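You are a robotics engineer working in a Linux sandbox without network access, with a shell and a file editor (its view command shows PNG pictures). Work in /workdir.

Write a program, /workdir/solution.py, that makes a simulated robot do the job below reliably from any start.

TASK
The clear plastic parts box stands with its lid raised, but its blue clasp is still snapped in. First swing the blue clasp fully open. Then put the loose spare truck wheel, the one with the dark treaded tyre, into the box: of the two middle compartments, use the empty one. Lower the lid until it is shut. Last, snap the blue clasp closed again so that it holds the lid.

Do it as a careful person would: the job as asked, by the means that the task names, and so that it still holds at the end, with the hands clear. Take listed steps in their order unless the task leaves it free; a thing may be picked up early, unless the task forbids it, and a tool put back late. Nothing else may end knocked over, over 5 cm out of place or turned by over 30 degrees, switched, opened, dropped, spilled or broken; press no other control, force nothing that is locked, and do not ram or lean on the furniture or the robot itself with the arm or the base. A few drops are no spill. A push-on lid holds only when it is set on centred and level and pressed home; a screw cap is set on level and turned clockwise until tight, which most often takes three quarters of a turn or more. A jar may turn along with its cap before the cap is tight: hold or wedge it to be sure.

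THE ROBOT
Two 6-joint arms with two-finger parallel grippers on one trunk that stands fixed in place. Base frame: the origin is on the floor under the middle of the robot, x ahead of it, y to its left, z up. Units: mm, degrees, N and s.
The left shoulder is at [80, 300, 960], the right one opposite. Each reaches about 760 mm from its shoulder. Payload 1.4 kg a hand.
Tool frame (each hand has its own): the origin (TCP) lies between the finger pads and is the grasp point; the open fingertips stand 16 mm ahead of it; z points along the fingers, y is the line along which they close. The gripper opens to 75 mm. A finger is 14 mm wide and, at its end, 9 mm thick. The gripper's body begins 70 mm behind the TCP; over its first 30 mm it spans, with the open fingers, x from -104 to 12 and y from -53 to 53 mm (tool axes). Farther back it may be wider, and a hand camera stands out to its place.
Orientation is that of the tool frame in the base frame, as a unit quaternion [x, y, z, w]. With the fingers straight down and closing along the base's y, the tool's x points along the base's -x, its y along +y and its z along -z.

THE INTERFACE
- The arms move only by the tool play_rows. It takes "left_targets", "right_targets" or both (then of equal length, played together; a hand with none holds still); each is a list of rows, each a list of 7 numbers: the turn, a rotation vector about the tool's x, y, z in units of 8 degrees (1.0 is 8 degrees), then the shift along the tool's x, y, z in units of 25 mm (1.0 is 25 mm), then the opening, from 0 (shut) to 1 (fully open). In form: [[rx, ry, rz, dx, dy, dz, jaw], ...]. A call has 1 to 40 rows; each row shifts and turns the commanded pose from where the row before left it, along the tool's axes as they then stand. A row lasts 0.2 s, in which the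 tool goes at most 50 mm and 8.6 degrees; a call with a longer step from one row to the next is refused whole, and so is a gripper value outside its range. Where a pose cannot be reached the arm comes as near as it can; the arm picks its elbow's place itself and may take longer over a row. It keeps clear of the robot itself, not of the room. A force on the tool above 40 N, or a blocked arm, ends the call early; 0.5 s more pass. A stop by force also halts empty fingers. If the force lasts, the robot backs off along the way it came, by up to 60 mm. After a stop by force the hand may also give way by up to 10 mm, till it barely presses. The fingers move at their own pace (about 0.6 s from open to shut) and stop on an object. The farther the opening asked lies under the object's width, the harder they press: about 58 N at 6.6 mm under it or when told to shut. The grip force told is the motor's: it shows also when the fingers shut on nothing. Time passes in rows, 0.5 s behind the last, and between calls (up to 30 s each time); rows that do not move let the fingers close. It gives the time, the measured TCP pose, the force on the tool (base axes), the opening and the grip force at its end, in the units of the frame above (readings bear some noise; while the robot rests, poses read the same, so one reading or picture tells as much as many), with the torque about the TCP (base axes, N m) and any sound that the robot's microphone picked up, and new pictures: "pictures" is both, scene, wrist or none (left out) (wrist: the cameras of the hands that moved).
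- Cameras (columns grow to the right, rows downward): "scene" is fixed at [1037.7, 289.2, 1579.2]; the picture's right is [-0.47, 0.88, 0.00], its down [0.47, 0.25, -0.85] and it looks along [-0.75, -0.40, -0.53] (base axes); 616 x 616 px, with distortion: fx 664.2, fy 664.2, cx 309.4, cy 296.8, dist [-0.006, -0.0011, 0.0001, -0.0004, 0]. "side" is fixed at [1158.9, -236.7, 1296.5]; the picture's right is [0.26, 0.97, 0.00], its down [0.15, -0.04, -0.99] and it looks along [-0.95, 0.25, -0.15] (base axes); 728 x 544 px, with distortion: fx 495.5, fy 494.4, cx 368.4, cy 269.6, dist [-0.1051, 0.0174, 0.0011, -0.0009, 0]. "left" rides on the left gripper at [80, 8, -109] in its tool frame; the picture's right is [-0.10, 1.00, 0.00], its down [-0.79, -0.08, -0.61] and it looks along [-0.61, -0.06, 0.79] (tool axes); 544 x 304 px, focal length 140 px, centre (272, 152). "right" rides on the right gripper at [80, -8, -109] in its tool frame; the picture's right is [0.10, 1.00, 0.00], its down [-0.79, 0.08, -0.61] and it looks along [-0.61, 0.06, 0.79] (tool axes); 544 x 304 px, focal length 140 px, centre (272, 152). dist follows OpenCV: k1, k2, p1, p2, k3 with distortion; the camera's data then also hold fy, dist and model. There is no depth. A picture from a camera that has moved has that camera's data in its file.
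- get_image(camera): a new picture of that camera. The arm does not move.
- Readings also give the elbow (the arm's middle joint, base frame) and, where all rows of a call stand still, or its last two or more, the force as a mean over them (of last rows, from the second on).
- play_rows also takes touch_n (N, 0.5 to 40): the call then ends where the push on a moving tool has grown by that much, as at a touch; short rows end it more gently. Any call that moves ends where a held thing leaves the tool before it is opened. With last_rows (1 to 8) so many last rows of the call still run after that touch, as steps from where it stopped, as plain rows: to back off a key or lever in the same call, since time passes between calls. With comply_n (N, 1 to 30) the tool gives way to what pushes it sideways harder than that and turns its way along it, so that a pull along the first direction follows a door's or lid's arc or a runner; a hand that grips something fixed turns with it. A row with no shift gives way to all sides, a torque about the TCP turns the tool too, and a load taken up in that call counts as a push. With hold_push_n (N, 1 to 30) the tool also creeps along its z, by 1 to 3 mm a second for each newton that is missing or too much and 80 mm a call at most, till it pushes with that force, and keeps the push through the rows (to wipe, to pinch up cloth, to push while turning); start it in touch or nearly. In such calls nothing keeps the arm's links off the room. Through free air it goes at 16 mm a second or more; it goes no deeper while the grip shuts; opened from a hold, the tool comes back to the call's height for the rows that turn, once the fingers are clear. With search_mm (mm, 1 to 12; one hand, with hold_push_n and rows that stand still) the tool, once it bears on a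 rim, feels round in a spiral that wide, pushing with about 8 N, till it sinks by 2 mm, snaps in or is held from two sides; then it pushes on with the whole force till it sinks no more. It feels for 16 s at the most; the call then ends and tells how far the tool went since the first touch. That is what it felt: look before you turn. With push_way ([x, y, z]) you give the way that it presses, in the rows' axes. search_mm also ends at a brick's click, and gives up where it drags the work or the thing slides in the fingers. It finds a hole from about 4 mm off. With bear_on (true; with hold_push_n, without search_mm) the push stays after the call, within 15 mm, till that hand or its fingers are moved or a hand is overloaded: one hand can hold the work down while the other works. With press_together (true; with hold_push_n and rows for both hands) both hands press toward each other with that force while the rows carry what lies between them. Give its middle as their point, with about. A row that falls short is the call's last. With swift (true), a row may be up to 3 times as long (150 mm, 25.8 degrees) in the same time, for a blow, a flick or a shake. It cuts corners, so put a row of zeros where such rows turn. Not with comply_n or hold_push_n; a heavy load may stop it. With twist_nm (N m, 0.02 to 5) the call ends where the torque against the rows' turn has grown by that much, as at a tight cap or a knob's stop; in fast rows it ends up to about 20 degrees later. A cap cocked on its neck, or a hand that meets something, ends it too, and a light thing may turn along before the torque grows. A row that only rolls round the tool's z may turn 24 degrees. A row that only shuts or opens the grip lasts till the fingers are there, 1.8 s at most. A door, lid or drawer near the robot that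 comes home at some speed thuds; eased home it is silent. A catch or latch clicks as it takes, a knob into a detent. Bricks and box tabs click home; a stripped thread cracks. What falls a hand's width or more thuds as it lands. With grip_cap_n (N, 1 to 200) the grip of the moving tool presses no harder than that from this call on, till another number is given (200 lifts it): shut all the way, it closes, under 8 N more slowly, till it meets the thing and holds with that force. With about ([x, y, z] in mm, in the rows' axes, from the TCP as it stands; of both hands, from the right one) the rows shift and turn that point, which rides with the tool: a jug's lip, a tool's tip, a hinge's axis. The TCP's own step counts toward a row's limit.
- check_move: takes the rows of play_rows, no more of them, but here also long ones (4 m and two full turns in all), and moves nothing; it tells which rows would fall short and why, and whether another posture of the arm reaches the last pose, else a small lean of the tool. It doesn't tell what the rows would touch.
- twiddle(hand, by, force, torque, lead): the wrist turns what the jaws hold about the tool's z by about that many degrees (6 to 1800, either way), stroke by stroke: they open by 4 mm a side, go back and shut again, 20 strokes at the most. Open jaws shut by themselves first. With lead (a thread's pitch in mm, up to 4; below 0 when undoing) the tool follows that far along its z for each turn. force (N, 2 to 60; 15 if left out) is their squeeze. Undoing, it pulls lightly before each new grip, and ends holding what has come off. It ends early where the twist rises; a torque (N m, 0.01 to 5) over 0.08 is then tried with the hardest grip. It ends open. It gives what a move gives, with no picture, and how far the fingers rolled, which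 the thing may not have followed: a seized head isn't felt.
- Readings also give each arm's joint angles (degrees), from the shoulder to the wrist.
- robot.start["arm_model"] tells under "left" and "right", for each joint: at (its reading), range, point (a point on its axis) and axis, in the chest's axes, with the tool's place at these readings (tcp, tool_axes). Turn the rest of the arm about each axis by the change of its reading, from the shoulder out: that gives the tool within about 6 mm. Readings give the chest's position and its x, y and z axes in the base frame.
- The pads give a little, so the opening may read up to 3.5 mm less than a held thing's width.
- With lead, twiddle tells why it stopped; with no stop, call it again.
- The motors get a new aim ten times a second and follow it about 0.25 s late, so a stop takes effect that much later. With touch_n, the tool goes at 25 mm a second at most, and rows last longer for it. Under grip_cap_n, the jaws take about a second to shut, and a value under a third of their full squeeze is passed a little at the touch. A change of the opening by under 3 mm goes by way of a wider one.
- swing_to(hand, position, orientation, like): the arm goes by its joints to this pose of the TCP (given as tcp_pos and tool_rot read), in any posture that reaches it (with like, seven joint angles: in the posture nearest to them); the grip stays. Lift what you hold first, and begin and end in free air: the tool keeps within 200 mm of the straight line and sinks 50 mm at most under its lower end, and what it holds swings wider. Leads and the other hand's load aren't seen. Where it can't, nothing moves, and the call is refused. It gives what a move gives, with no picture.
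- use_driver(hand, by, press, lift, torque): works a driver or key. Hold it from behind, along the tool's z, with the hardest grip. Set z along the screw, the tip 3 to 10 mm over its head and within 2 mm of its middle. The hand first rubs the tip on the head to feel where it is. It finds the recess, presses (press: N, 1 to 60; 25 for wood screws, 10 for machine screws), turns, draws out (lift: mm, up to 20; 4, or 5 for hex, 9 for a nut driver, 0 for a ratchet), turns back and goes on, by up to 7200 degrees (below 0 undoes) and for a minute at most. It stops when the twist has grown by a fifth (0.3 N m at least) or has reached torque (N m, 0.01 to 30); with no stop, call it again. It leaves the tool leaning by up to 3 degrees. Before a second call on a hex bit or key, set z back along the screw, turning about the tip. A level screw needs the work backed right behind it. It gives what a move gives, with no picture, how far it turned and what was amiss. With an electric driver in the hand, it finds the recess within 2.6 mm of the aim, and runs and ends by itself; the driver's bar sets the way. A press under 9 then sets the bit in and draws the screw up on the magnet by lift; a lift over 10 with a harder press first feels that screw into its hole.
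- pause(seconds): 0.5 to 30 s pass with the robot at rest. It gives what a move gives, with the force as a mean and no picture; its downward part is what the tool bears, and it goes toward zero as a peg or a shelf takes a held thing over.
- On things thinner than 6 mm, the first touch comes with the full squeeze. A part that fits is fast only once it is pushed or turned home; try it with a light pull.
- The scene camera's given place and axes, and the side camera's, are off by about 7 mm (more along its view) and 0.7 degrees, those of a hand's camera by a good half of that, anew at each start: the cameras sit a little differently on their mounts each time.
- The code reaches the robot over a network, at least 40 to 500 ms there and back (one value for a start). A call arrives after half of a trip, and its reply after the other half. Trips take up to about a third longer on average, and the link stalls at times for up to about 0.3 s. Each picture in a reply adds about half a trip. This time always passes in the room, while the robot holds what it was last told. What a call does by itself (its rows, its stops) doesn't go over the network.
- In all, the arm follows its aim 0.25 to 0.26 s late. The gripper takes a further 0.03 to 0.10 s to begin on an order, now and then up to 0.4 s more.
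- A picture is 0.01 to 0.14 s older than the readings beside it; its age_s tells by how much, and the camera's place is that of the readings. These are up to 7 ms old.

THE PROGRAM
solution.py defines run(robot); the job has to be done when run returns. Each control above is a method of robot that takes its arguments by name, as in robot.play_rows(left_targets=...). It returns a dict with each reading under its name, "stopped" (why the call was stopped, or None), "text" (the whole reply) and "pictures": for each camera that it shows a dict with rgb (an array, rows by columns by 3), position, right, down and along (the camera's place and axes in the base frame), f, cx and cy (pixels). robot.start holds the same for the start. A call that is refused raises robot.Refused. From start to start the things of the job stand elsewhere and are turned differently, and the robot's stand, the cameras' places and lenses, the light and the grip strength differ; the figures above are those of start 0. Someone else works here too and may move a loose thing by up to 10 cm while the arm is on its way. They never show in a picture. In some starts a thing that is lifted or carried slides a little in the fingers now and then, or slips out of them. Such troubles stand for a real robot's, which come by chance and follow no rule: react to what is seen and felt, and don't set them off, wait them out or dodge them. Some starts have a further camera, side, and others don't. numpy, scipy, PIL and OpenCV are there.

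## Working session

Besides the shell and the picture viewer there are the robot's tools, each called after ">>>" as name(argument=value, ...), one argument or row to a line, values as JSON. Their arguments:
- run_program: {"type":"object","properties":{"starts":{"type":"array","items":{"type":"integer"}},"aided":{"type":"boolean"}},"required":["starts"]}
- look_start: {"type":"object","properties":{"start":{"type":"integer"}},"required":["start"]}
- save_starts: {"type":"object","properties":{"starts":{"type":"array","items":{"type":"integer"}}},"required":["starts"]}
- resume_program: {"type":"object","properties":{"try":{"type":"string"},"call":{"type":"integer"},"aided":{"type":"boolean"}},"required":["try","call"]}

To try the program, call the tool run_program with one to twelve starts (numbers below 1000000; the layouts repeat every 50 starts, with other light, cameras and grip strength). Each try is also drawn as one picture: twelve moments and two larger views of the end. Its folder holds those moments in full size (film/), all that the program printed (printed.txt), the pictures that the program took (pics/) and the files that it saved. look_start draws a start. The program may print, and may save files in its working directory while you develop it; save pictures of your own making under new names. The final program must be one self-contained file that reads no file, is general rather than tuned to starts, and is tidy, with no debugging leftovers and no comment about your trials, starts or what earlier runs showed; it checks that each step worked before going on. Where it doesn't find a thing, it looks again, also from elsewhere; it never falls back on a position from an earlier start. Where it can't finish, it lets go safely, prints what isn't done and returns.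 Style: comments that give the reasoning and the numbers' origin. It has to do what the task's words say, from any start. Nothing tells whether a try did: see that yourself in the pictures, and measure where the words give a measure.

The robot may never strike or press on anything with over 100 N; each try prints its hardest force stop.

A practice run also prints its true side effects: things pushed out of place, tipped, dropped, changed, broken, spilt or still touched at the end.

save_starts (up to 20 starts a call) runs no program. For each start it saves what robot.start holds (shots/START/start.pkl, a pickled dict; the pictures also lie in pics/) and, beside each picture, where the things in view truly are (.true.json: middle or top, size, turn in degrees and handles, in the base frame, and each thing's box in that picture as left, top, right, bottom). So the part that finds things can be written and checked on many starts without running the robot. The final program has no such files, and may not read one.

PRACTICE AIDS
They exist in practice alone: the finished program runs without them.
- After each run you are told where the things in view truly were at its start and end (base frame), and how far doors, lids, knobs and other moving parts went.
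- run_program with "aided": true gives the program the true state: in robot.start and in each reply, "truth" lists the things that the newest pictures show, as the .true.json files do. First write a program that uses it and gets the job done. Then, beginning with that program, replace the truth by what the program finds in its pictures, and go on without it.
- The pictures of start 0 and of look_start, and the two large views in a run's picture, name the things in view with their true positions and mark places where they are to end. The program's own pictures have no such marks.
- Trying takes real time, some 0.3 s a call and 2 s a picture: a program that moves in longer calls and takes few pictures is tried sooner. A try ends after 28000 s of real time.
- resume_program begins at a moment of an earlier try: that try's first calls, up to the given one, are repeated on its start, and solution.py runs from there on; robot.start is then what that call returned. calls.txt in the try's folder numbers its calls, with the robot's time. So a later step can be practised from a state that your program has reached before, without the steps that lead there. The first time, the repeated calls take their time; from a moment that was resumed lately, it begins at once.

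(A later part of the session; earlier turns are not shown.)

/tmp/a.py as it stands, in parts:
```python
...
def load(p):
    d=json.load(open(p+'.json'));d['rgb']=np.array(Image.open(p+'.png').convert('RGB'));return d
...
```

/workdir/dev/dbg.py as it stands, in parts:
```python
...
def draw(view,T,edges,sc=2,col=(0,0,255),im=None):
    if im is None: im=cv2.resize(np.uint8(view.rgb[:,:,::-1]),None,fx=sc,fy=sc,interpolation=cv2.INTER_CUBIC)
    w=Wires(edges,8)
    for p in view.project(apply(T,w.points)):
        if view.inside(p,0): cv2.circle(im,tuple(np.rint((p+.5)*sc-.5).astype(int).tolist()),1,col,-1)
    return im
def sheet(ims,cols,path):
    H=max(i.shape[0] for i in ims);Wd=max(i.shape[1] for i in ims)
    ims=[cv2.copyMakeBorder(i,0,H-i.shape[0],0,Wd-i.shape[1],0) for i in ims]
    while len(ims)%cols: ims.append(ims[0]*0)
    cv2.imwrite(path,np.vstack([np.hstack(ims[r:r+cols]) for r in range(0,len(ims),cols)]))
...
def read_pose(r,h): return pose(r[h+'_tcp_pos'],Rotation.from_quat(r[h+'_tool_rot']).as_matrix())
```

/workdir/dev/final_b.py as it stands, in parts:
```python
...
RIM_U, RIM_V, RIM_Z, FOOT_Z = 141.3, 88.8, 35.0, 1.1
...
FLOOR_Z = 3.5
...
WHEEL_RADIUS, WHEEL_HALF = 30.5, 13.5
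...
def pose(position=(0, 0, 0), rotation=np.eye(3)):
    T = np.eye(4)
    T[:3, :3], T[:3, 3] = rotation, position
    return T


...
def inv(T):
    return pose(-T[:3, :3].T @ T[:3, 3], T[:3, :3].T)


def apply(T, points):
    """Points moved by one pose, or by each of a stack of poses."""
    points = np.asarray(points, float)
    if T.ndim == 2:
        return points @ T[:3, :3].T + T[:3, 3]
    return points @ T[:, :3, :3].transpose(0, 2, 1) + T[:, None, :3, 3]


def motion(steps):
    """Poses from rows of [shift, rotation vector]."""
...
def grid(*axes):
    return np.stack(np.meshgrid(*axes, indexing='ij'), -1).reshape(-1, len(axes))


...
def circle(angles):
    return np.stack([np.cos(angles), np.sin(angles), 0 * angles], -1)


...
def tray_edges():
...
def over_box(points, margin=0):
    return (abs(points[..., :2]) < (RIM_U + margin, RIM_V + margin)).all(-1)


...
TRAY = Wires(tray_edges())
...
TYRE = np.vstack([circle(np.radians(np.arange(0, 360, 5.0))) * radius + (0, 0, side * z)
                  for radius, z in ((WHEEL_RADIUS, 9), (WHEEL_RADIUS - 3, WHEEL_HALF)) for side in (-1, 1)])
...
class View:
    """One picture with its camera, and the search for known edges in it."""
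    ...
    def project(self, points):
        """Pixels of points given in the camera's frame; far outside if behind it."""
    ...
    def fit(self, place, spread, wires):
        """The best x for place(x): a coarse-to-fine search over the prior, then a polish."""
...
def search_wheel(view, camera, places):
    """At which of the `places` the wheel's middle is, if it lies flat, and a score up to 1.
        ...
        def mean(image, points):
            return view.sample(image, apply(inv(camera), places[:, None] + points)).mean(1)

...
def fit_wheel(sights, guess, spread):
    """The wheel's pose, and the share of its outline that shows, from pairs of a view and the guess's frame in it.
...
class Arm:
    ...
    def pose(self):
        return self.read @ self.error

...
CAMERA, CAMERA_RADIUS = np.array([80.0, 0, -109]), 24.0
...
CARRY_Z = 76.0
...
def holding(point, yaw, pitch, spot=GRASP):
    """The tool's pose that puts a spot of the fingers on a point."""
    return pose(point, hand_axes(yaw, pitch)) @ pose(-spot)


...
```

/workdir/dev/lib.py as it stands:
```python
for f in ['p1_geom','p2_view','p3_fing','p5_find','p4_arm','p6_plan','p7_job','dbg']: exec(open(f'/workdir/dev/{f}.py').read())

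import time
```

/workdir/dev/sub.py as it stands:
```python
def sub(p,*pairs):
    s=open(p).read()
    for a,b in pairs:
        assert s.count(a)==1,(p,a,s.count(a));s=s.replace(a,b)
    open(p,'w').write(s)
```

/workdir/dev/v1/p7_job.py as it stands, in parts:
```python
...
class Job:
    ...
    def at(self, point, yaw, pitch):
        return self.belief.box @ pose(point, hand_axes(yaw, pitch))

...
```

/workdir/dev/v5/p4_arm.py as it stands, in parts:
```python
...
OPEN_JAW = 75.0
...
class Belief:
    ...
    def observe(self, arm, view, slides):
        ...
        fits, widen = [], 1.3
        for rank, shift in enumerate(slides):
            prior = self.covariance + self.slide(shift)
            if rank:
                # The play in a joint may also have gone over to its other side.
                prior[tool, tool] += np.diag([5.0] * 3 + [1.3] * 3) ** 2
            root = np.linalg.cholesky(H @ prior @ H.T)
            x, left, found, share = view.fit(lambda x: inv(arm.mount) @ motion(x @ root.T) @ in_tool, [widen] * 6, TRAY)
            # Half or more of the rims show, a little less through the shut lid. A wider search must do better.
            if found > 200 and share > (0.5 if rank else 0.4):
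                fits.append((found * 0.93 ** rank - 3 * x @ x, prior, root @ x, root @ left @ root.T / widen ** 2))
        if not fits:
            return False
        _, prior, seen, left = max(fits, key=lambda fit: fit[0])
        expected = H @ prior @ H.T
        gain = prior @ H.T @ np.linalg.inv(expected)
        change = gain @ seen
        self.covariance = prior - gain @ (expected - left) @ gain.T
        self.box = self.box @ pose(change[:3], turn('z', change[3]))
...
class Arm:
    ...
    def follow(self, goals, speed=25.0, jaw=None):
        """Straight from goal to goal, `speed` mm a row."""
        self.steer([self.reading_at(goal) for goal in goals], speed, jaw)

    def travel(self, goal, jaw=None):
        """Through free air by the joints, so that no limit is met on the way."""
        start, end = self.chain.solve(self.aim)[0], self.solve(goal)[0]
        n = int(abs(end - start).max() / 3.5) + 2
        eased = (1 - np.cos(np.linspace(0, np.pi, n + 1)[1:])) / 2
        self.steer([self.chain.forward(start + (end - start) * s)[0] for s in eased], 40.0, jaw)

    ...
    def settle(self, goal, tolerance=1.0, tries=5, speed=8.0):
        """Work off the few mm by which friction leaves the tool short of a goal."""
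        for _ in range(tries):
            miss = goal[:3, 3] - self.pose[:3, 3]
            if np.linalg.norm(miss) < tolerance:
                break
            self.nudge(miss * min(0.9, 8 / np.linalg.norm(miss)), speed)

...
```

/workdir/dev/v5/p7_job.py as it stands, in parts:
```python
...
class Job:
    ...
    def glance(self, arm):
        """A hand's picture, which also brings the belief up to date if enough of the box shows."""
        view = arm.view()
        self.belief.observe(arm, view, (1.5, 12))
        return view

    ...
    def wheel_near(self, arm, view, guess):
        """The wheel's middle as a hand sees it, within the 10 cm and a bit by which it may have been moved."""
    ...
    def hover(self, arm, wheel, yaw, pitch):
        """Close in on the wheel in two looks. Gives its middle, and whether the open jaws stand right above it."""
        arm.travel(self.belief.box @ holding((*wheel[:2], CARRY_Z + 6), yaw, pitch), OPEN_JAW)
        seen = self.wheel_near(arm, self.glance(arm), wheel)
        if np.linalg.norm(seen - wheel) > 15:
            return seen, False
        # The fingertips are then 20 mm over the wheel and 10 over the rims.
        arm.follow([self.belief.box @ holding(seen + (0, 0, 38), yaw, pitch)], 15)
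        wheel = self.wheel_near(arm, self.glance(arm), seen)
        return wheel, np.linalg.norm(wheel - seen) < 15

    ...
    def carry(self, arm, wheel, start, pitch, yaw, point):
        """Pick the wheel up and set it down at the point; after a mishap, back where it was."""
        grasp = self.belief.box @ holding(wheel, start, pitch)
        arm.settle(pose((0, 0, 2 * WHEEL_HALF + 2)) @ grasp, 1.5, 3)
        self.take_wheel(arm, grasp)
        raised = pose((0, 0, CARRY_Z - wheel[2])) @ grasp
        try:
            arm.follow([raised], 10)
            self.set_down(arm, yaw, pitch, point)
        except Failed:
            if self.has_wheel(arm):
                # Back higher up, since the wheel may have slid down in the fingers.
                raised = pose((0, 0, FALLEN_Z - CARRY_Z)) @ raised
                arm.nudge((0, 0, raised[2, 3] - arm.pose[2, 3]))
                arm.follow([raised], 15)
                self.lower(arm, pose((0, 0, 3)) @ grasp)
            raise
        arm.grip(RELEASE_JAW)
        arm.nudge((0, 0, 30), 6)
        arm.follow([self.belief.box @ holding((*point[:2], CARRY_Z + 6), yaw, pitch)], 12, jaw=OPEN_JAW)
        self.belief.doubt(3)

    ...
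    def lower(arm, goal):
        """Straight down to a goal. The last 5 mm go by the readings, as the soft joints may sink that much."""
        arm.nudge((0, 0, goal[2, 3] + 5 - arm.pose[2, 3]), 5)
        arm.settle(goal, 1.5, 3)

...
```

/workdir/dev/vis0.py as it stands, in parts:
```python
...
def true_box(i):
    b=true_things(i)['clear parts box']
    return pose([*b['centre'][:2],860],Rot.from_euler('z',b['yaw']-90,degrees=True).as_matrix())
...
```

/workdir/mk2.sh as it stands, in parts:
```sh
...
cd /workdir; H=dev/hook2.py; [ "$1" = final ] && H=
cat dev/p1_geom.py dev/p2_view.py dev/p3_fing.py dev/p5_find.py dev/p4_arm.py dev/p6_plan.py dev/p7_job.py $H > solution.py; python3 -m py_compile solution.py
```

```bash
cd /workdir; grep -vE "grip|lid_angle|search_box|find_box|clasp" runs/036_start64509/dbg.txt | sed -n 5,42p | cut -d'|' -f1 | cut -c1-130; cat > /tmp/c.py <<'E'
exec(open('/workdir/dev/lib.py').read())
import sys
L=pickle.load(open(f'/workdir/runs/{sys.argv[1]}/log.pkl','rb'))
B=true_box(int(sys.argv[1].split('start')[1]))
for r in L[int(sys.argv[2]):int(sys.argv[3])]:
    if 'belief' in r:
        b,c=r['belief'];c=inv(b)@c;print(r['n'],'   believed camera',c[:3,3],'dip %.1f'%np.degrees(np.arccos(-c[2,2])))
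    if 'left_tcp_pos' not in r: continue
    T=inv(B)@read_pose(r,'left')
    print(r['n'],T[:3,3],'pitch %.1f'%np.degrees(np.arccos(-T[2,2])),'F',np.array(r['left_contact_force']),np.array(r['left_joint angles']))
E
python3 /tmp/c.py 036_start64509 40 60
```

```text
51 obs l 1 616:0.81/615:0.81/615:0.81 n0.3 d [ 0.5  0.4 -0.1] at [186.  50. 106.] 
54 search_wheel (. . .) -> ([ 194.2 -219.8   13.5] 0.973) 
54 search_wheel (. . .) -> ([ 173.4 -222.6   13.5] 0.988) 
54 find_wheel () -> [ 173.4 -222.6   13.5] 
54 plan_carry ([ 173.4 -222.6   13.5]) -> (L 50 -140 -149 [200.  -85.   15.5]) 
56 obs l 1 573:0.75/573:0.75/573:0.75 n0.8 d [0.6 0.2 0.9] at [191.  49. 115.] 
56 plan_carry ([ 173.4 -222.6   13.5]) -> (L 50 -139 -149 [200.  -85.   15.5]) 
58 obs l 1 580:0.71/579:0.71 n1.7 d [-0.8  0.3  0.7] at [ 177. -215.   95.] 
58 search_wheel (. . .) -> ([ 170.4 -212.6   13.5] 0.996) 
58 fit_wheel d [-0.2  0.5  1.3  1.  -0.5] 0.98
58 wheel_near (L . [ 173.4 -222.6   13.5]) -> [ 170.2 -212.    14.8] 
60 obs l 1 330:0.44/459:0.57 n3.7 d [ 56.5   7.4 -12.5] at [ 234. -201.   37.] 
60 search_wheel (. . .) -> ([  36.2 -147.    13.5] 0.105) 
60 fit_wheel d [16.2 14.6  5.   1.1  0.1] 0.38
60 wheel_near RAISED Failed('the wheel is not where it was')
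60 stow_wheel RAISED Failed('the wheel is not where it was')
67 search_wheel (. . .) -> ([ 187.5 -205.4   13.5] 0.959) 
67 search_wheel (. . .) -> ([ 167.9 -210.2   13.5] 0.99) 
67 find_wheel () -> [ 167.9 -210.2   13.5] 
71 obs l 1 556:0.72/556:0.72/556:0.72 n2.0 d [ 0.3 -9.3 11.1] at [190.  40. 125.] 
73 obs l 1 605:0.76/604:0.76 n2.1 d [-1.4 -4.   4.4] at [ 172. -206.  117.] 
73 search_wheel (. . .) -> ([ 159.9 -215.2   25. ] 0.971) 
73 search_wheel (. . .) -> ([ 171.9 -225.2   25. ] 0.973) 
73 search_wheel (. . .) -> ([ 181.9 -207.2   25. ] 0.431) 
73 FALLEN [ 167.4 -211.2   13.7] axis [ -1.  -3. 100.] tilt 2 share 0.75 true tilt 0 
73 plan_carry ([ 167.4 -211.2   13.7]) -> (L 50 -140 -148 [200.  -85.   15.5]) 
73 recover ([ 167.9 -210.2   13.5]) -> [ 167.4 -211.2   13.7] 
73 plan_carry ([ 167.4 -211.2   13.7]) -> (L 50 -140 -148 [200.  -85.   15.5]) 
75 obs l 1 532:0.66/532:0.66 n1.4 d [-1.1 -1.6 -0.5] at [ 171. -208.   93.] 
75 search_wheel (. . .) -> ([ 169.4 -213.2   13.5] 0.977) 
75 fit_wheel d [ 1.8  1.6  2.3  1.2 -0.8] 1.00
75 wheel_near (L . [ 167.4 -211.2   13.7]) -> [ 171.2 -211.7   15.8] 
77 obs l 1 341:0.44/500:0.52 n3.2 d [  2.3   4.1 -16.4] at [ 178. -201.   39.] 
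77 search_wheel (. . .) -> ([156.2 -85.7  13.5] 0.0712) 
77 fit_wheel d [ 0.  0.  0. -0.  0.] 0.00
77 wheel_near RAISED Failed('the wheel is not where it was')
77 stow_wheel RAISED Failed('the wheel is not where it was')
84 search_wheel (. . .) -> ([ 188.4 -205.8   13.5] 0.969) 
40 [154.7  56.3  42.8] pitch 25.4 F [ 1.7 -0.6  1.8] [ 41.9  45.1   0.   60.5  49.2  86.1 -17. ]
41 [154.   55.9  40.2] pitch 25.5 F [-0.3  0.   2. ] [ 41.9  45.2   0.   60.9  48.6  86.1 -17. ]
42 [155.2  56.6  37.1] pitch 25.3 F [ 6.  -3.6  3.3] [ 42.   45.1   0.   61.7  48.1  86.2 -17. ]
43 [155.2  56.4  36.8] pitch 25.3 F [-2.1  2.6  0.9] [ 41.9  45.2   0.   61.7  48.1  86.1 -17. ]
44 [155.3  56.4  36.9] pitch 25.3 F [-3.3  3.5 -0.5] [ 41.9  45.1   0.   61.6  48.2  86.1 -17. ]
45 [155.6  56.3  37.8] pitch 25.2 F [ 2.3 -2.6  2.2] [ 42.   45.2   0.   61.3  48.6  86.6 -16.8]
46 [157.4  54.6  37.4] pitch 41.1 F [ 5.4 -4.   3.6] [ 40.4  31.3   0.   90.5  17.7  82.1 -16.5]
47 [157.5  55.5  36.4] pitch 41.1 F [ 1.5 -1.8  1.6] [ 40.3  31.3   0.   90.5  17.7  81.8 -16.6]
48 [170.7  57.5  48.6] pitch 40.8 F [ 2.6 -3.1  0. ] [ 40.   28.    0.   92.7  19.3  81.5 -16.5]
49 [171.2  58.5  69.1] pitch 39.9 F [ 2.8 -2.6 -2.1] [ 40.1  27.3   0.   88.6  25.   81.5 -16.5]
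50 [177.1  55.4 111.6] pitch 25.5 F [-5.   4.4 -2.2] [ 41.   40.    0.   53.4  61.5  85.6 -17.4]
51    believed camera [306.7  42.6 165.3] dip 61.5
52 [654.  -62.3 174.7] pitch 27.1 F [2.4 0.4 1.8] [-29.2 -15.6   0.  107.   61.7  92.8  -1.9]
55 [181.9  54.1 121. ] pitch 36.3 F [-4.3  3.  -0.5] [ 39.7  26.9   0.   75.5  41.9  82.7 -16.7]
56    believed camera [321.   43.7 151. ] dip 72.0
57 [ 170.4 -210.1  103.4] pitch 52.9 F [-5.7  1.5 -1.2] [18.5 49.8  0.  51.1 26.3 92.7 -1.6]
58    believed camera [ 286.7 -135.8   95.4] dip 87.4
59 [ 171.  -204.    57.1] pitch 51.9 F [ 8.1 -2.8  0.5] [19.3 49.9  0.  60.8 17.5 94.3 -0.2]
```

```bash
cd /workdir; cat > /tmp/d.py <<'E'
import glob,re,numpy as np,collections
out=collections.defaultdict(list)
for d in sorted(glob.glob('runs/0[0-9][0-9]_start*')):
    if int(d[5:8])<13: continue
    try: t=open(d+'/dbg.txt').read().split('\n')
    except: continue
    k=None
    for i,l in enumerate(t[:-3]):
        m=re.match(r'\d+ plan_carry .*-> \((\w) (\d+)',l)
        if m: p=int(m.group(2));k=0;first=None;continue
        m=re.match(r'(\d+) obs (\w) (\d) (\S+) .* d \[(.*?)\] at \[(.*?)\]',l)
        s=re.match(r'\d+ search_wheel .*\] (\S+)\)',t[i+1]);f=re.match(r'\d+ fit_wheel d \[(.*?)\] (\S+)',t[i+2])
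        if m and s and f and k is not None:
            k+=1
            if k==2:
                dd=np.array(m.group(5).split(),float);at=np.array(m.group(6).split(),float)
                out[p].append((float(s.group(1)),float(f.group(2)),int(m.group(3)),np.linalg.norm(dd),dd[2],at[2],float(f.group(1).split()[2]),d[5:]))
for p in sorted(out):
    a=np.array([o[:7] for o in out[p]])
    print(p,len(a),'score min/med %.2f %.2f'%(a[:,0].min(),np.median(a[:,0])),'share min %.2f'%a[:,1].min(),'obs ok %.2f'%a[:,2].mean(),'|d| max %.1f'%a[:,3].max(),'tcp z',np.percentile(a[:,5],[0,50,100]),'wheel dz',np.percentile(a[:,6],[0,50,100]))
for p in (45,50):
    for o in sorted(out[p])[:9]: print(p,*['%.2f'%x for x in o[:7]],o[7])
E
python3 /tmp/d.py
```

```text
20 5 score min/med 0.66 0.79 share min 0.77 obs ok 0.80 |d| max 1.9 tcp z [59. 64. 75.] wheel dz [ 1.   1.8 13.1]
25 6 score min/med 0.71 0.86 share min 0.77 obs ok 1.00 |d| max 2.5 tcp z [54. 64. 69.] wheel dz [0.5  1.55 2.5 ]
30 30 score min/med 0.77 0.90 share min 0.77 obs ok 0.87 |d| max 20.9 tcp z [47. 65. 72.] wheel dz [-0.2  1.   4.2]
35 34 score min/med 0.76 0.91 share min 0.81 obs ok 0.97 |d| max 3.9 tcp z [53. 67. 74.] wheel dz [-0.6  0.6  3.3]
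40 45 score min/med 0.47 0.92 share min 0.46 obs ok 0.87 |d| max 11.9 tcp z [50. 66. 72.] wheel dz [-0.5  0.7  9.8]
45 67 score min/med 0.48 0.92 share min 0.65 obs ok 0.91 |d| max 16.7 tcp z [59. 68. 78.] wheel dz [-1.   0.8 19.5]
50 10 score min/med 0.07 0.36 share min 0.00 obs ok 0.80 |d| max 58.3 tcp z [37.  44.5 70. ] wheel dz [-0.2   3.55  6.  ]
45 0.48 0.85 1.00 14.89 9.30 73.00 10.20 022_start237
45 0.51 0.65 0.00 0.00 0.00 73.00 7.40 021_start234
45 0.51 0.85 1.00 16.70 10.10 74.00 10.60 021_start237
45 0.54 1.00 1.00 8.29 5.80 62.00 8.90 031_start600088
45 0.54 0.90 1.00 2.18 -1.60 74.00 8.60 021_start237
45 0.54 0.75 0.00 0.00 0.00 73.00 8.70 021_start234
45 0.55 0.98 1.00 5.80 2.50 78.00 19.50 022_start238
45 0.59 1.00 1.00 12.06 5.10 75.00 9.10 022_start238
45 0.62 1.00 1.00 8.88 4.80 75.00 7.30 023_start1010
50 0.07 0.00 1.00 17.06 -16.40 39.00 0.00 036_start64509
50 0.09 0.15 1.00 25.61 -16.40 37.00 6.00 036_start64509
50 0.10 0.35 1.00 53.99 -14.10 38.00 5.90 036_start64509
50 0.10 0.38 1.00 58.34 -12.50 37.00 5.00 036_start64509
50 0.11 0.35 1.00 54.69 -11.50 38.00 5.40 036_start64509
50 0.61 1.00 1.00 4.45 4.20 58.00 5.00 014_start17
50 0.80 0.98 1.00 7.72 0.90 68.00 2.10 036_start246617
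50 0.91 1.00 1.00 4.47 -2.90 50.00 0.10 014_start9
50 0.94 0.98 0.00 0.00 0.00 70.00 0.20 014_start3
```

```bash
cd /workdir; cat runs/035_start246617/pics/104_left.json | head -c 600; echo; cat > /tmp/r.py <<'E'
exec(open('/workdir/dev/lib.py').read())
from PIL import Image
def load(p):
    d=json.load(open(p[:-4]+'.json'));d['rgb']=np.array(Image.open(p).convert('RGB'));return d
ims=[]
for n in ('085','091','104'):
    v=View(load(f'/workdir/runs/035_start246617/pics/{n}_left.png'))
    B=true_box(246617);g=inv(v.pose)@B
    x,_,found,share=v.fit(lambda x:motion(x)@g,(14,14,14,3,3,3),TRAY);T=motion(x)@g;cam=inv(T)
    print(n,x,found,share,'camera',cam[:3,3],'read',inv(g)[:3,3])
    im=draw(v,T,tray_edges())
    if n=='104':
        steps=np.arange(-125,126,5);places=grid(steps-7,steps+42,[WHEEL_HALF]);places[:,2]+=FLOOR_Z*over_box(places)
        place,score=search_wheel(v,cam,places);w,sh=fit_wheel([(v,T)],pose(place),(10,10,10,2,2,.1));print(place,score,w[:3,3],sh)
        for p in v.project(apply(T@w,TYRE)): cv2.circle(im,tuple(np.rint((p+.5)*2-.5).astype(int).tolist()),1,(0,255,0),-1)
        ims.append(im)
sheet(ims,1,'/tmp/m.png')
E
python3 /tmp/r.py; grep -E "obs|wheel" runs/036_start246617/dbg.txt | sed -n 8,32p | cut -c1-170
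```

```text
{"position": [409.2, -63.1, 963.5], "right": [0.172, 0.9851, 0.0001], "down": [0.0046, -0.0009, 1.0], "along": [0.9851, -0.172, -0.0046], "f": 140.3, "cx": 272.0, "cy": 152.0, "age_s": 0.046}
085 [-15.3   7.   -4.5  -1.    2.2  -3.9] 978.060567483132 0.74362170835131 camera [101.9 133.8  88.5] read [ 93.6 147.9  94.5]
091 [-15.8   6.9  -5.   -1.3   2.2  -4. ] 918.8556735356071 0.7333204536616978 camera [ 92.8 136.8  78.9] read [ 84.5 151.6  84.7]
104 [-15.2   6.3  -4.3  -1.3   2.3  -3.8] 1024.3353909891487 0.7603822696980332 camera [ 89.3 136.9  98.1] read [ 81.1 150.7 103.5]
[-6. 42. 17.] 0.6440143 [-5.8 41.4 12.4] 0.5208333333333334
52 obs l 1 619:0.78/619:0.78/619:0.78 n0.6 d [ 0.9 -0.2  0.5] at [188.  50. 115.] | c 70.0 l 84.1 box [585.0, -56.0] -148.0 w [ 157.9 -224.8   14. ]
54 obs l 1 478:0.80/479:0.81 n1.5 d [-4.6  2.6 -0. ] at [ 155. -214.   93.] | c 70.0 l 84.1 box [585.0, -56.0] -148.0 w [ 157.9 -224.8   14. ]
54 search_wheel (. . .) -> ([ 152.7 -226.1   13.5] 0.967) 
54 fit_wheel d [ 0.6  1.4  1.7  0.7 -0.2] 0.92
54 wheel_near (L . [ 154.7 -226.1   13.5]) -> [ 153.3 -224.7   15.2] 
56 obs l 1 304:0.61/327:0.65 n1.2 d [-7.5  1.6  0.9] at [ 149. -216.   68.] | c 70.0 l 84.1 box [585.0, -56.0] -148.0 w [ 157.9 -224.8   14. ]
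56 search_wheel (. . .) -> ([ 145.3 -224.7   13.5] 0.795) 
56 fit_wheel d [-1.2  1.   2.1 -0.9 -0.5] 0.98
56 wheel_near (L . [ 153.3 -224.7   15.2]) -> [ 144.  -223.7   15.6] 
66 obs l 1 918:0.69/920:0.69/921:0.69 n2.8 d [ 9.9 -7.6 -4. ] at [ 7. 38. 81.] | c 70.0 l 84.1 box [585.0, -56.0] -148.0 w [ 4.  32.9 75. ]
66 fit_wheel d [1.2 0.4 0.4 1.2 4.3] 0.77
69 obs l 1 1062:0.81/1071:0.82/1071:0.82 n1.0 d [ 0.4 -0.4  0.1] at [-2. 45. 74.] | c 70.0 l 84.1 box [585.0, -56.0] -148.0 w [-6.7 38.4 68. ]
69 fit_wheel d [ 4.6 -0.  -0.6  0.2  4.4] 0.67
80 obs l 1 967:0.71/967:0.71/967:0.71 n0.8 d [-0.8  2.1 -0.2] at [-5. 47. 92.] | c 70.0 l 84.1 box [585.0, -56.0] -148.0 w [ 2.2 47.  18. ]
80 search_wheel (. . .) -> ([ 1.5 47.4 17. ] 0.625) 
80 fit_wheel d [-1.1 -0.6  1.   2.4 -4.6] 0.56
80 wheel_near (L . [-7.5 39.4 33. ]) -> [ 0.4 46.8 18. ] 
80 stow_wheel () -> None 
83 obs r 1 416:0.58/422:0.59/422:0.59 n5.2 d [ -9.    9.4 -28.9] at [-11. 202. 141.] | c 70.0 l 84.1 box [585.0, -56.0] -148.0 w [ 2.2 47.  18. ]
85 obs r 1 528:0.62/537:0.63/537:0.63 n2.2 d [-0.9  0.7 -2.3] at [ -2. 191. 165.] | c 70.0 l 84.1 box [585.0, -56.0] -148.0 w [ 2.2 47.  18. ]
92 obs r 1 670:0.91/670:0.91 n1.8 d [-4.4 -3.4 -9.5] at [ 41.  72. 206.] | c 70.0 l 40.9 box [585.0, -56.0] -148.0 w [ 2.2 47.  18. ]
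94 obs r 1 738:0.91/738:0.91 n1.9 d [ 2.7 -2.3 -0.1] at [105.  75. 106.] | c 70.0 l 14.2 box [586.0, -55.0] -148.0 w [ 1.9 48.3 18. ]
97 obs r 1 776:0.90/776:0.90 n1.4 d [ 0.7 -1.6 -1.6] at [113.  78.  70.] | c 70.0 l 5.7 box [586.0, -55.0] -148.0 w [ 1.9 48.3 18. ]
110 obs r 1 738:0.65/738:0.65/738:0.65 n0.9 d [-0.9  2.2  1.8] at [ 70. 128. 113.] | c 70.0 l -0.0 box [586.0, -55.0] -148.0 w [ 1.9 48.3 18. ]
114 obs l 1 476:0.70/476:0.70/476:0.70 n2.6 d [11.2 20.7 -4. ] at [198.  71.  97.] | c 70.0 l -0.0 box [586.0, -55.0] -148.0 w [ 1.9 48.3 18. ]
```

```bash
cd /workdir; cat > /tmp/e.py <<'E'
exec(open('dev/sub.py').read())
sub('dev/p7_job.py',
("""        arm.travel(self.belief.box @ holding((*wheel[:2], CARRY_Z + 6), yaw, pitch), OPEN_JAW)
        seen = self.wheel_near(arm, self.glance(arm), wheel)
        if np.linalg.norm(seen - wheel) > 15:
            return seen, False
        # The fingertips are then 20 mm over the wheel and 10 over the rims.
        arm.follow([self.belief.box @ holding(seen + (0, 0, 38), yaw, pitch)], 15)
""",
"""        # At the second look the fingertips are 20 mm over the wheel and 10 over the rims. A flat hand stays higher:
        # its camera shows the wheel's face only from 60 mm up, and the joints' play may let it sink by over 20.
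        height = 38
        rise = max(0, 88 - apply(holding((0, 0, WHEEL_HALF + height), yaw, pitch), CAMERA)[2])
        arm.travel(self.belief.box @ holding((*wheel[:2], CARRY_Z + 6 + rise), yaw, pitch), OPEN_JAW)
        seen = self.wheel_near(arm, self.glance(arm), wheel)
        if np.linalg.norm(seen - wheel) > 15:
            return seen, False
        arm.follow([self.belief.box @ holding(seen + (0, 0, height + rise), yaw, pitch)], 15)
"""),
("""        arm.settle(pose((0, 0, 2 * WHEEL_HALF + 2)) @ grasp, 1.5, 3)
""","""        self.lower(arm, pose((0, 0, 2 * WHEEL_HALF + 2)) @ grasp)
"""))
sub('dev/p4_arm.py',
("""            # Half or more of the rims show, a little less through the shut lid. A wider search must do better.
            if found > 200 and share > (0.5 if rank else 0.4):
""",
"""            # Seen from their own height, all rims fall on one line, which then counts many times over.
            from_above = (inv(motion(root @ x) @ in_tool) @ arm.mount)[2, 3] > RIM_Z + 15
            # Half or more of the rims show, a little less through the shut lid. A wider search must do better.
            if from_above and found > 200 and share > (0.5 if rank else 0.4):
"""))
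E
python3 /tmp/e.py; ./mk2.sh; awk 'length>120' dev/p[1-7]_*[^d].py
```

```text
(no output)
```

>>> run_program(
  starts=[64509,64559,246667],
  aided=true,
)

```text
start 64509: the program ran to its end; ended at 395 s after 175 calls; force stops 0; side effects: none; picture: runs/037_start64509/film.png
truly, at the start (base frame, mm): parts box clasp middle [457.0, -47.0, 891.0], turned to 0.0 degrees (shut 0.0, open 70.0); spare truck wheel middle [671.0, 103.0, 874.0], turned -44.0 degrees; middle right compartment top [542.0, -174.0, 863.0], turned -148.0 degrees; parts box lid middle [650.0, -262.0, 1042.0], turned to 85.0 degrees (shut 0.0, open 105.0); washer middle [489.0, -128.0, 865.0], turned -147.0 degrees; washer middle [491.0, -93.0, 865.0], turned -147.0 degrees; clear parts box middle [580.0, -150.0, 878.0], turned -148.0 degrees; washer middle [494.0, -59.0, 865.0], turned -147.0 degrees; ball bearing middle [612.0, -142.0, 867.0], turned -147.0 degrees; nut middle [558.0, -72.0, 868.0], turned -97.0 degrees; blue spare wheel hub middle [666.0, -232.0, 873.0], turned -127.0 degrees; ball bearing middle [626.0, -109.0, 867.0], turned -147.0 degrees; grey spare wheel hub middle [671.0, -182.0, 873.0], turned -147.0 degrees; nut middle [568.0, -46.0, 868.0], turned -122.0 degrees; nut middle [579.0, -21.0, 868.0], turned -147.0 degrees; sponge middle [795.0, -350.0, 876.0]
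truly, at the end (base frame, mm): parts box clasp middle [457.0, -51.0, 891.0], turned to 0.0 degrees (shut 0.0, open 70.0); spare truck wheel middle [546.0, -181.0, 878.0], turned -78.0 degrees; middle right compartment top [544.0, -177.0, 863.0], turned -147.0 degrees; parts box lid middle [580.0, -151.0, 898.0], turned to -0.0 degrees (shut 0.0, open 105.0); washer middle [490.0, -131.0, 865.0], turned -146.0 degrees; washer middle [492.0, -97.0, 865.0], turned -146.0 degrees; clear parts box middle [581.0, -153.0, 878.0], turned -147.0 degrees
truly, parts that move: parts box clasp turns from 0 (shut) to 70 (open) degrees: 0 at the start, 0 to 70 on the way, 0 at the end; parts box lid turns from 0 (shut) to 105 (open) degrees: 85 at the start, -0 to 85 on the way, -0 at the end
Done.

start 64559: the program ran to its end; ended at 377 s after 181 calls; force stops 0; side effects: none; picture: runs/037_start64559/film.png
truly, at the start (base frame, mm): parts box clasp middle [457.0, -47.0, 891.0], turned to 0.0 degrees (shut 0.0, open 70.0); spare truck wheel middle [671.0, 103.0, 874.0], turned -44.0 degrees; middle right compartment top [542.0, -174.0, 863.0], turned -148.0 degrees; parts box lid middle [650.0, -262.0, 1042.0], turned to 85.0 degrees (shut 0.0, open 105.0); washer middle [489.0, -128.0, 865.0], turned -147.0 degrees; washer middle [491.0, -93.0, 865.0], turned -147.0 degrees; clear parts box middle [580.0, -150.0, 878.0], turned -148.0 degrees; washer middle [494.0, -59.0, 865.0], turned -147.0 degrees; ball bearing middle [612.0, -142.0, 867.0], turned -147.0 degrees; nut middle [558.0, -72.0, 868.0], turned -97.0 degrees; blue spare wheel hub middle [666.0, -232.0, 873.0], turned -127.0 degrees; ball bearing middle [626.0, -109.0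, 867.0], turned -147.0 degrees; grey spare wheel hub middle [671.0, -182.0, 873.0], turned -147.0 degrees; nut middle [568.0, -46.0, 868.0], turned -122.0 degrees; nut middle [579.0, -21.0, 868.0], turned -147.0 degrees; sponge middle [795.0, -350.0, 876.0]
truly, at the end (base frame, mm): parts box clasp middle [456.0, -54.0, 891.0], turned to 0.0 degrees (shut 0.0, open 70.0); spare truck wheel middle [548.0, -181.0, 878.0], turned -81.0 degrees; middle right compartment top [543.0, -179.0, 863.0], turned -147.0 degrees; parts box lid middle [580.0, -153.0, 898.0], turned to -0.0 degrees (shut 0.0, open 105.0); washer middle [490.0, -133.0, 865.0], turned -145.0 degrees; washer middle [491.0, -99.0, 865.0], turned -145.0 degrees; clear parts box middle [581.0, -154.0, 878.0], turned -147.0 degrees; washer middle [493.0, -64.0, 865.0], turned -145.0 degrees
truly, parts that move: parts box clasp turns from 0 (shut) to 70 (open) degrees: 0 at the start, 0 to 70 on the way, 0 at the end; parts box lid turns from 0 (shut) to 105 (open) degrees: 85 at the start, -0 to 85 on the way, -0 at the end
Done.

start 246667: the program ran to its end; ended at 310 s after 161 calls; force stops 0; side effects: none; picture: runs/037_start246667/film.png
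truly, at the start (base frame, mm): parts box clasp middle [457.0, 51.0, 891.0], turned to 0.0 degrees (shut 0.0, open 70.0); spare truck wheel middle [692.0, 197.0, 874.0], turned 78.0 degrees; middle right compartment top [542.0, -76.0, 863.0], turned -148.0 degrees; parts box lid middle [650.0, -164.0, 1042.0], turned to 85.0 degrees (shut 0.0, open 105.0); washer middle [494.0, 39.0, 865.0], turned -147.0 degrees; washer middle [489.0, -30.0, 865.0], turned -147.0 degrees; nut middle [579.0, 77.0, 868.0], turned -147.0 degrees; nut middle [568.0, 52.0, 868.0], turned -122.0 degrees; clear parts box middle [580.0, -52.0, 878.0], turned -148.0 degrees; washer middle [491.0, 5.0, 865.0], turned -147.0 degrees; blue spare wheel hub middle [666.0, -134.0, 873.0], turned -127.0 degrees; nut middle [558.0, 26.0, 868.0], turned -97.0 degrees; ball bearing middle [612.0, -44.0, 867.0], turned -147.0 degrees; grey spare wheel hub middle [671.0, -84.0, 873.0], turned -147.0 degrees; ball bearing middle [626.0, -11.0, 867.0], turned -147.0 degrees; failed grey print with shifted layers middle [756.0, 431.0, 867.0], turned 164.0 degrees
truly, at the end (base frame, mm): parts box clasp middle [461.0, 48.0, 891.0], turned to 0.0 degrees (shut 0.0, open 70.0); spare truck wheel middle [549.0, -79.0, 878.0], turned 79.0 degrees; middle right compartment top [547.0, -78.0, 863.0], turned -148.0 degrees; parts box lid middle [584.0, -53.0, 898.0], turned to -0.0 degrees (shut 0.0, open 105.0)
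truly, parts that move: parts box clasp turns from 0 (shut) to 70 (open) degrees: 0 at the start, 0 to 70 on the way, 0 at the end; parts box lid turns from 0 (shut) to 105 (open) degrees: 85 at the start, -0 to 85 on the way, -0 at the end
Done.
```

```bash
cd /workdir; for s in 64509 64559 246667; do echo == $s; awk '/plan_carry/{p=1} p&&/obs|search_wheel|fit_wheel|grip/{print} / carry /{exit}' runs/037_start$s/dbg.txt | cut -d'|' -f1 | cut -c1-120 | head -9; done; python3 /tmp/c.py 037_start64509 56 72 | cut -c1-100
```

```text
== 64509
54 obs l 1 562:0.74/562:0.74/562:0.74 n0.8 d [1.  0.  0.9] at [191.  48. 116.] 
56 obs l 1 623:0.75/609:0.74 n1.5 d [0.4 0.8 2. ] at [ 178. -216.  118.] 
56 search_wheel (. . .) -> ([ 168.3 -214.3   13.5] 0.976) 
56 fit_wheel d [ 2.4  1.8  2.8  0.1 -0.4] 0.96
58 obs l 1 514:0.66/513:0.66 n2.3 d [ 2.9 -3.4 -1.5] at [ 181. -213.   72.] 
58 search_wheel (. . .) -> ([ 167.8 -215.6   13.5] 0.922) 
58 fit_wheel d [ 1.9  1.8  2.1 -1.6 -0.6] 0.88
65 grip (L 0 35 6) -> None w 59.9
68 obs l 1 641:0.62/641:0.62 n1.0 d [-1.8  2.  -0.4] at [208. -81.  75.] 
== 64559
55 obs l 1 568:0.73/577:0.74/577:0.74 n0.6 d [0.8 0.1 0. ] at [189.  50. 114.] 
57 obs l 1 594:0.71/594:0.69 n1.7 d [1.3 1.3 1.1] at [ 171. -218.  115.] 
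57 search_wheel (. . .) -> ([ 166.  -217.1   13.5] 0.973) 
57 fit_wheel d [2.  1.2 2.9 0.7 0.1] 0.98
59 obs l 1 467:0.58/467:0.58 n1.8 d [ 0.4 -1.2 -2.8] at [ 174. -214.   71.] 
59 search_wheel (. . .) -> ([ 165.  -215.9   13.5] 0.997) 
59 fit_wheel d [-0.6  0.1  0.3  0.8 -0.9] 1.00
66 grip (L 0 35 6) -> None w 59.7
69 obs l 1 647:0.63/647:0.63 n1.2 d [-0.6  1.3  0.1] at [208. -82.  75.] 
== 246667
51 obs l 1 586:0.76/586:0.76/586:0.76 n0.8 d [0.8 0.1 0.1] at [189.  51. 115.] 
53 obs l 1 391:0.75/402:0.77 n2.0 d [-8.6  6.4 -3.2] at [ 137. -218.  111.] 
53 search_wheel (. . .) -> ([ 147.1 -222.5   13.5] 0.775) 
53 fit_wheel d [-1.8 -0.3 -0.6 -0.2  0.6] 0.81
55 obs l 1 384:0.71/378:0.69 n1.7 d [-2.5 -1.6  1.9] at [ 147. -215.   70.] 
55 search_wheel (. . .) -> ([ 142.3 -225.8   13.5] 0.843) 
55 fit_wheel d [-0.   1.5  1.2 -0.9 -0.1] 0.94
63 grip (L 0 35 6) -> None w 59.8
66 obs l 1 937:0.70/937:0.70/937:0.70 n3.1 d [ 6.2 -9.1 -1.7] at [ 4. 36. 85.] 
56    believed camera [ 287.8 -137.1  117.7] dip 87.5
57 [ 171.5 -204.6   80.4] pitch 52.0 F [10.8 -1.9  1.6] [19.1 49.2  0.  56.8 22.1 94.2  0.1]
58    believed camera [ 288.5 -131.1   74.2] dip 86.4
59 [ 171.6 -203.9   69. ] pitch 52.3 F [ 3.8 -1.6  0.5] [19.1 49.   0.  59.8 19.  94.2  0.1]
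60 [ 168.2 -201.2   67.3] pitch 52.7 F [-0.7  1.4  0.3] [19.6 49.1  0.  60.3 18.1 94.6  0.4]
61 [ 165.7 -201.4   67.1] pitch 53.4 F [-1.3  0.9  2. ] [19.8 49.2  0.  60.7 17.  94.6  0.4]
62 [ 166.2 -199.6   60.2] pitch 53.1 F [2.3 0.7 1. ] [19.9 49.2  0.  62.1 15.8 94.7  0.5]
63 [ 165.2 -200.4   41.5] pitch 53.6 F [ 0.6 -0.5  2. ] [19.9 49.9  0.  65.3 11.2 94.7  0.5]
64 [ 165.7 -200.4   32.2] pitch 53.5 F [-2.7  0.6  2.7] [19.9 50.5  0.  66.4  9.7 94.7  0.5]
65 [ 165.5 -200.8   31.7] pitch 53.6 F [-3.9  0.3  0.8] [19.9 50.5  0.  66.6  9.4 94.8  0.5]
66 [ 169.4 -200.8   74.8] pitch 51.3 F [-7.6  2.9 -3.7] [19.6 49.9  0.  56.2 22.8 94.7  0.4]
67 [200.2 -75.3  83.4] pitch 51.6 F [ 7.2 -3.6  0.6] [28.  25.2  0.  95.   8.3 94.2  0.2]
68    believed camera [326.3 -16.1  77.7] dip 86.2
69 [204.  -73.2  82.3] pitch 51.6 F [ 5.1 -3.   0.4] [27.9 24.4  0.  96.6  7.5 93.8 -0.4]
70 [203.6 -72.7  82.8] pitch 51.8 F [ 2.  -1.4 -1.2] [28.  24.3  0.  96.6  7.5 93.8 -0.3]
71 [203.5 -72.3  83.3] pitch 51.8 F [-1.1  1.5 -3.6] [28.  24.2  0.  96.6  7.5 93.8 -0.3]
```

```bash
cd /workdir; mkdir -p dev/v6; cp dev/p[1-7]_*.py dev/v6/; cat dev/sumry.py | head -30
```

```text
# sumry.py run-prefix : one line per try
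import glob,re,sys,pickle
for d in sorted(glob.glob(f'/workdir/runs/{sys.argv[1]}*')):
    t=open(d+'/dbg.txt').read();L=t.splitlines()
    g=lambda k:[l for l in L if k in l]
    cl=[re.search(r'-> \((\S+) (\S+)\)',l).groups() for l in g(' clasp_angle ')]
    lid=[re.search(r'-> \((\S+) (\S+)\)',l).groups() for l in g(' lid_angle ')]
    ob=[l.split() for l in g(' obs ')];sh=[max(float(x.split(':')[1]) for x in o[4].split('/')) for o in ob if o[3]=='1']
    print(d.split('/')[-1],'clasp',' '.join(a for a,b in cl),'m%.2f'%min([float(b) for a,b in cl] or [0]),'lid',' '.join('%s:%.0f'%(a,float(b)) for a,b in lid),
      'obs %d/%d %.2f'%(len(sh),len(ob),min(sh or [0])),'plan',[re.search(r'-> \((\S+ \S+)',l).group(1) for l in g(' plan_carry ') if '->' in l],
      [re.sub(r"[{}':]|heard",'',l[9:]).strip()[:70] for l in g('!call')])
```

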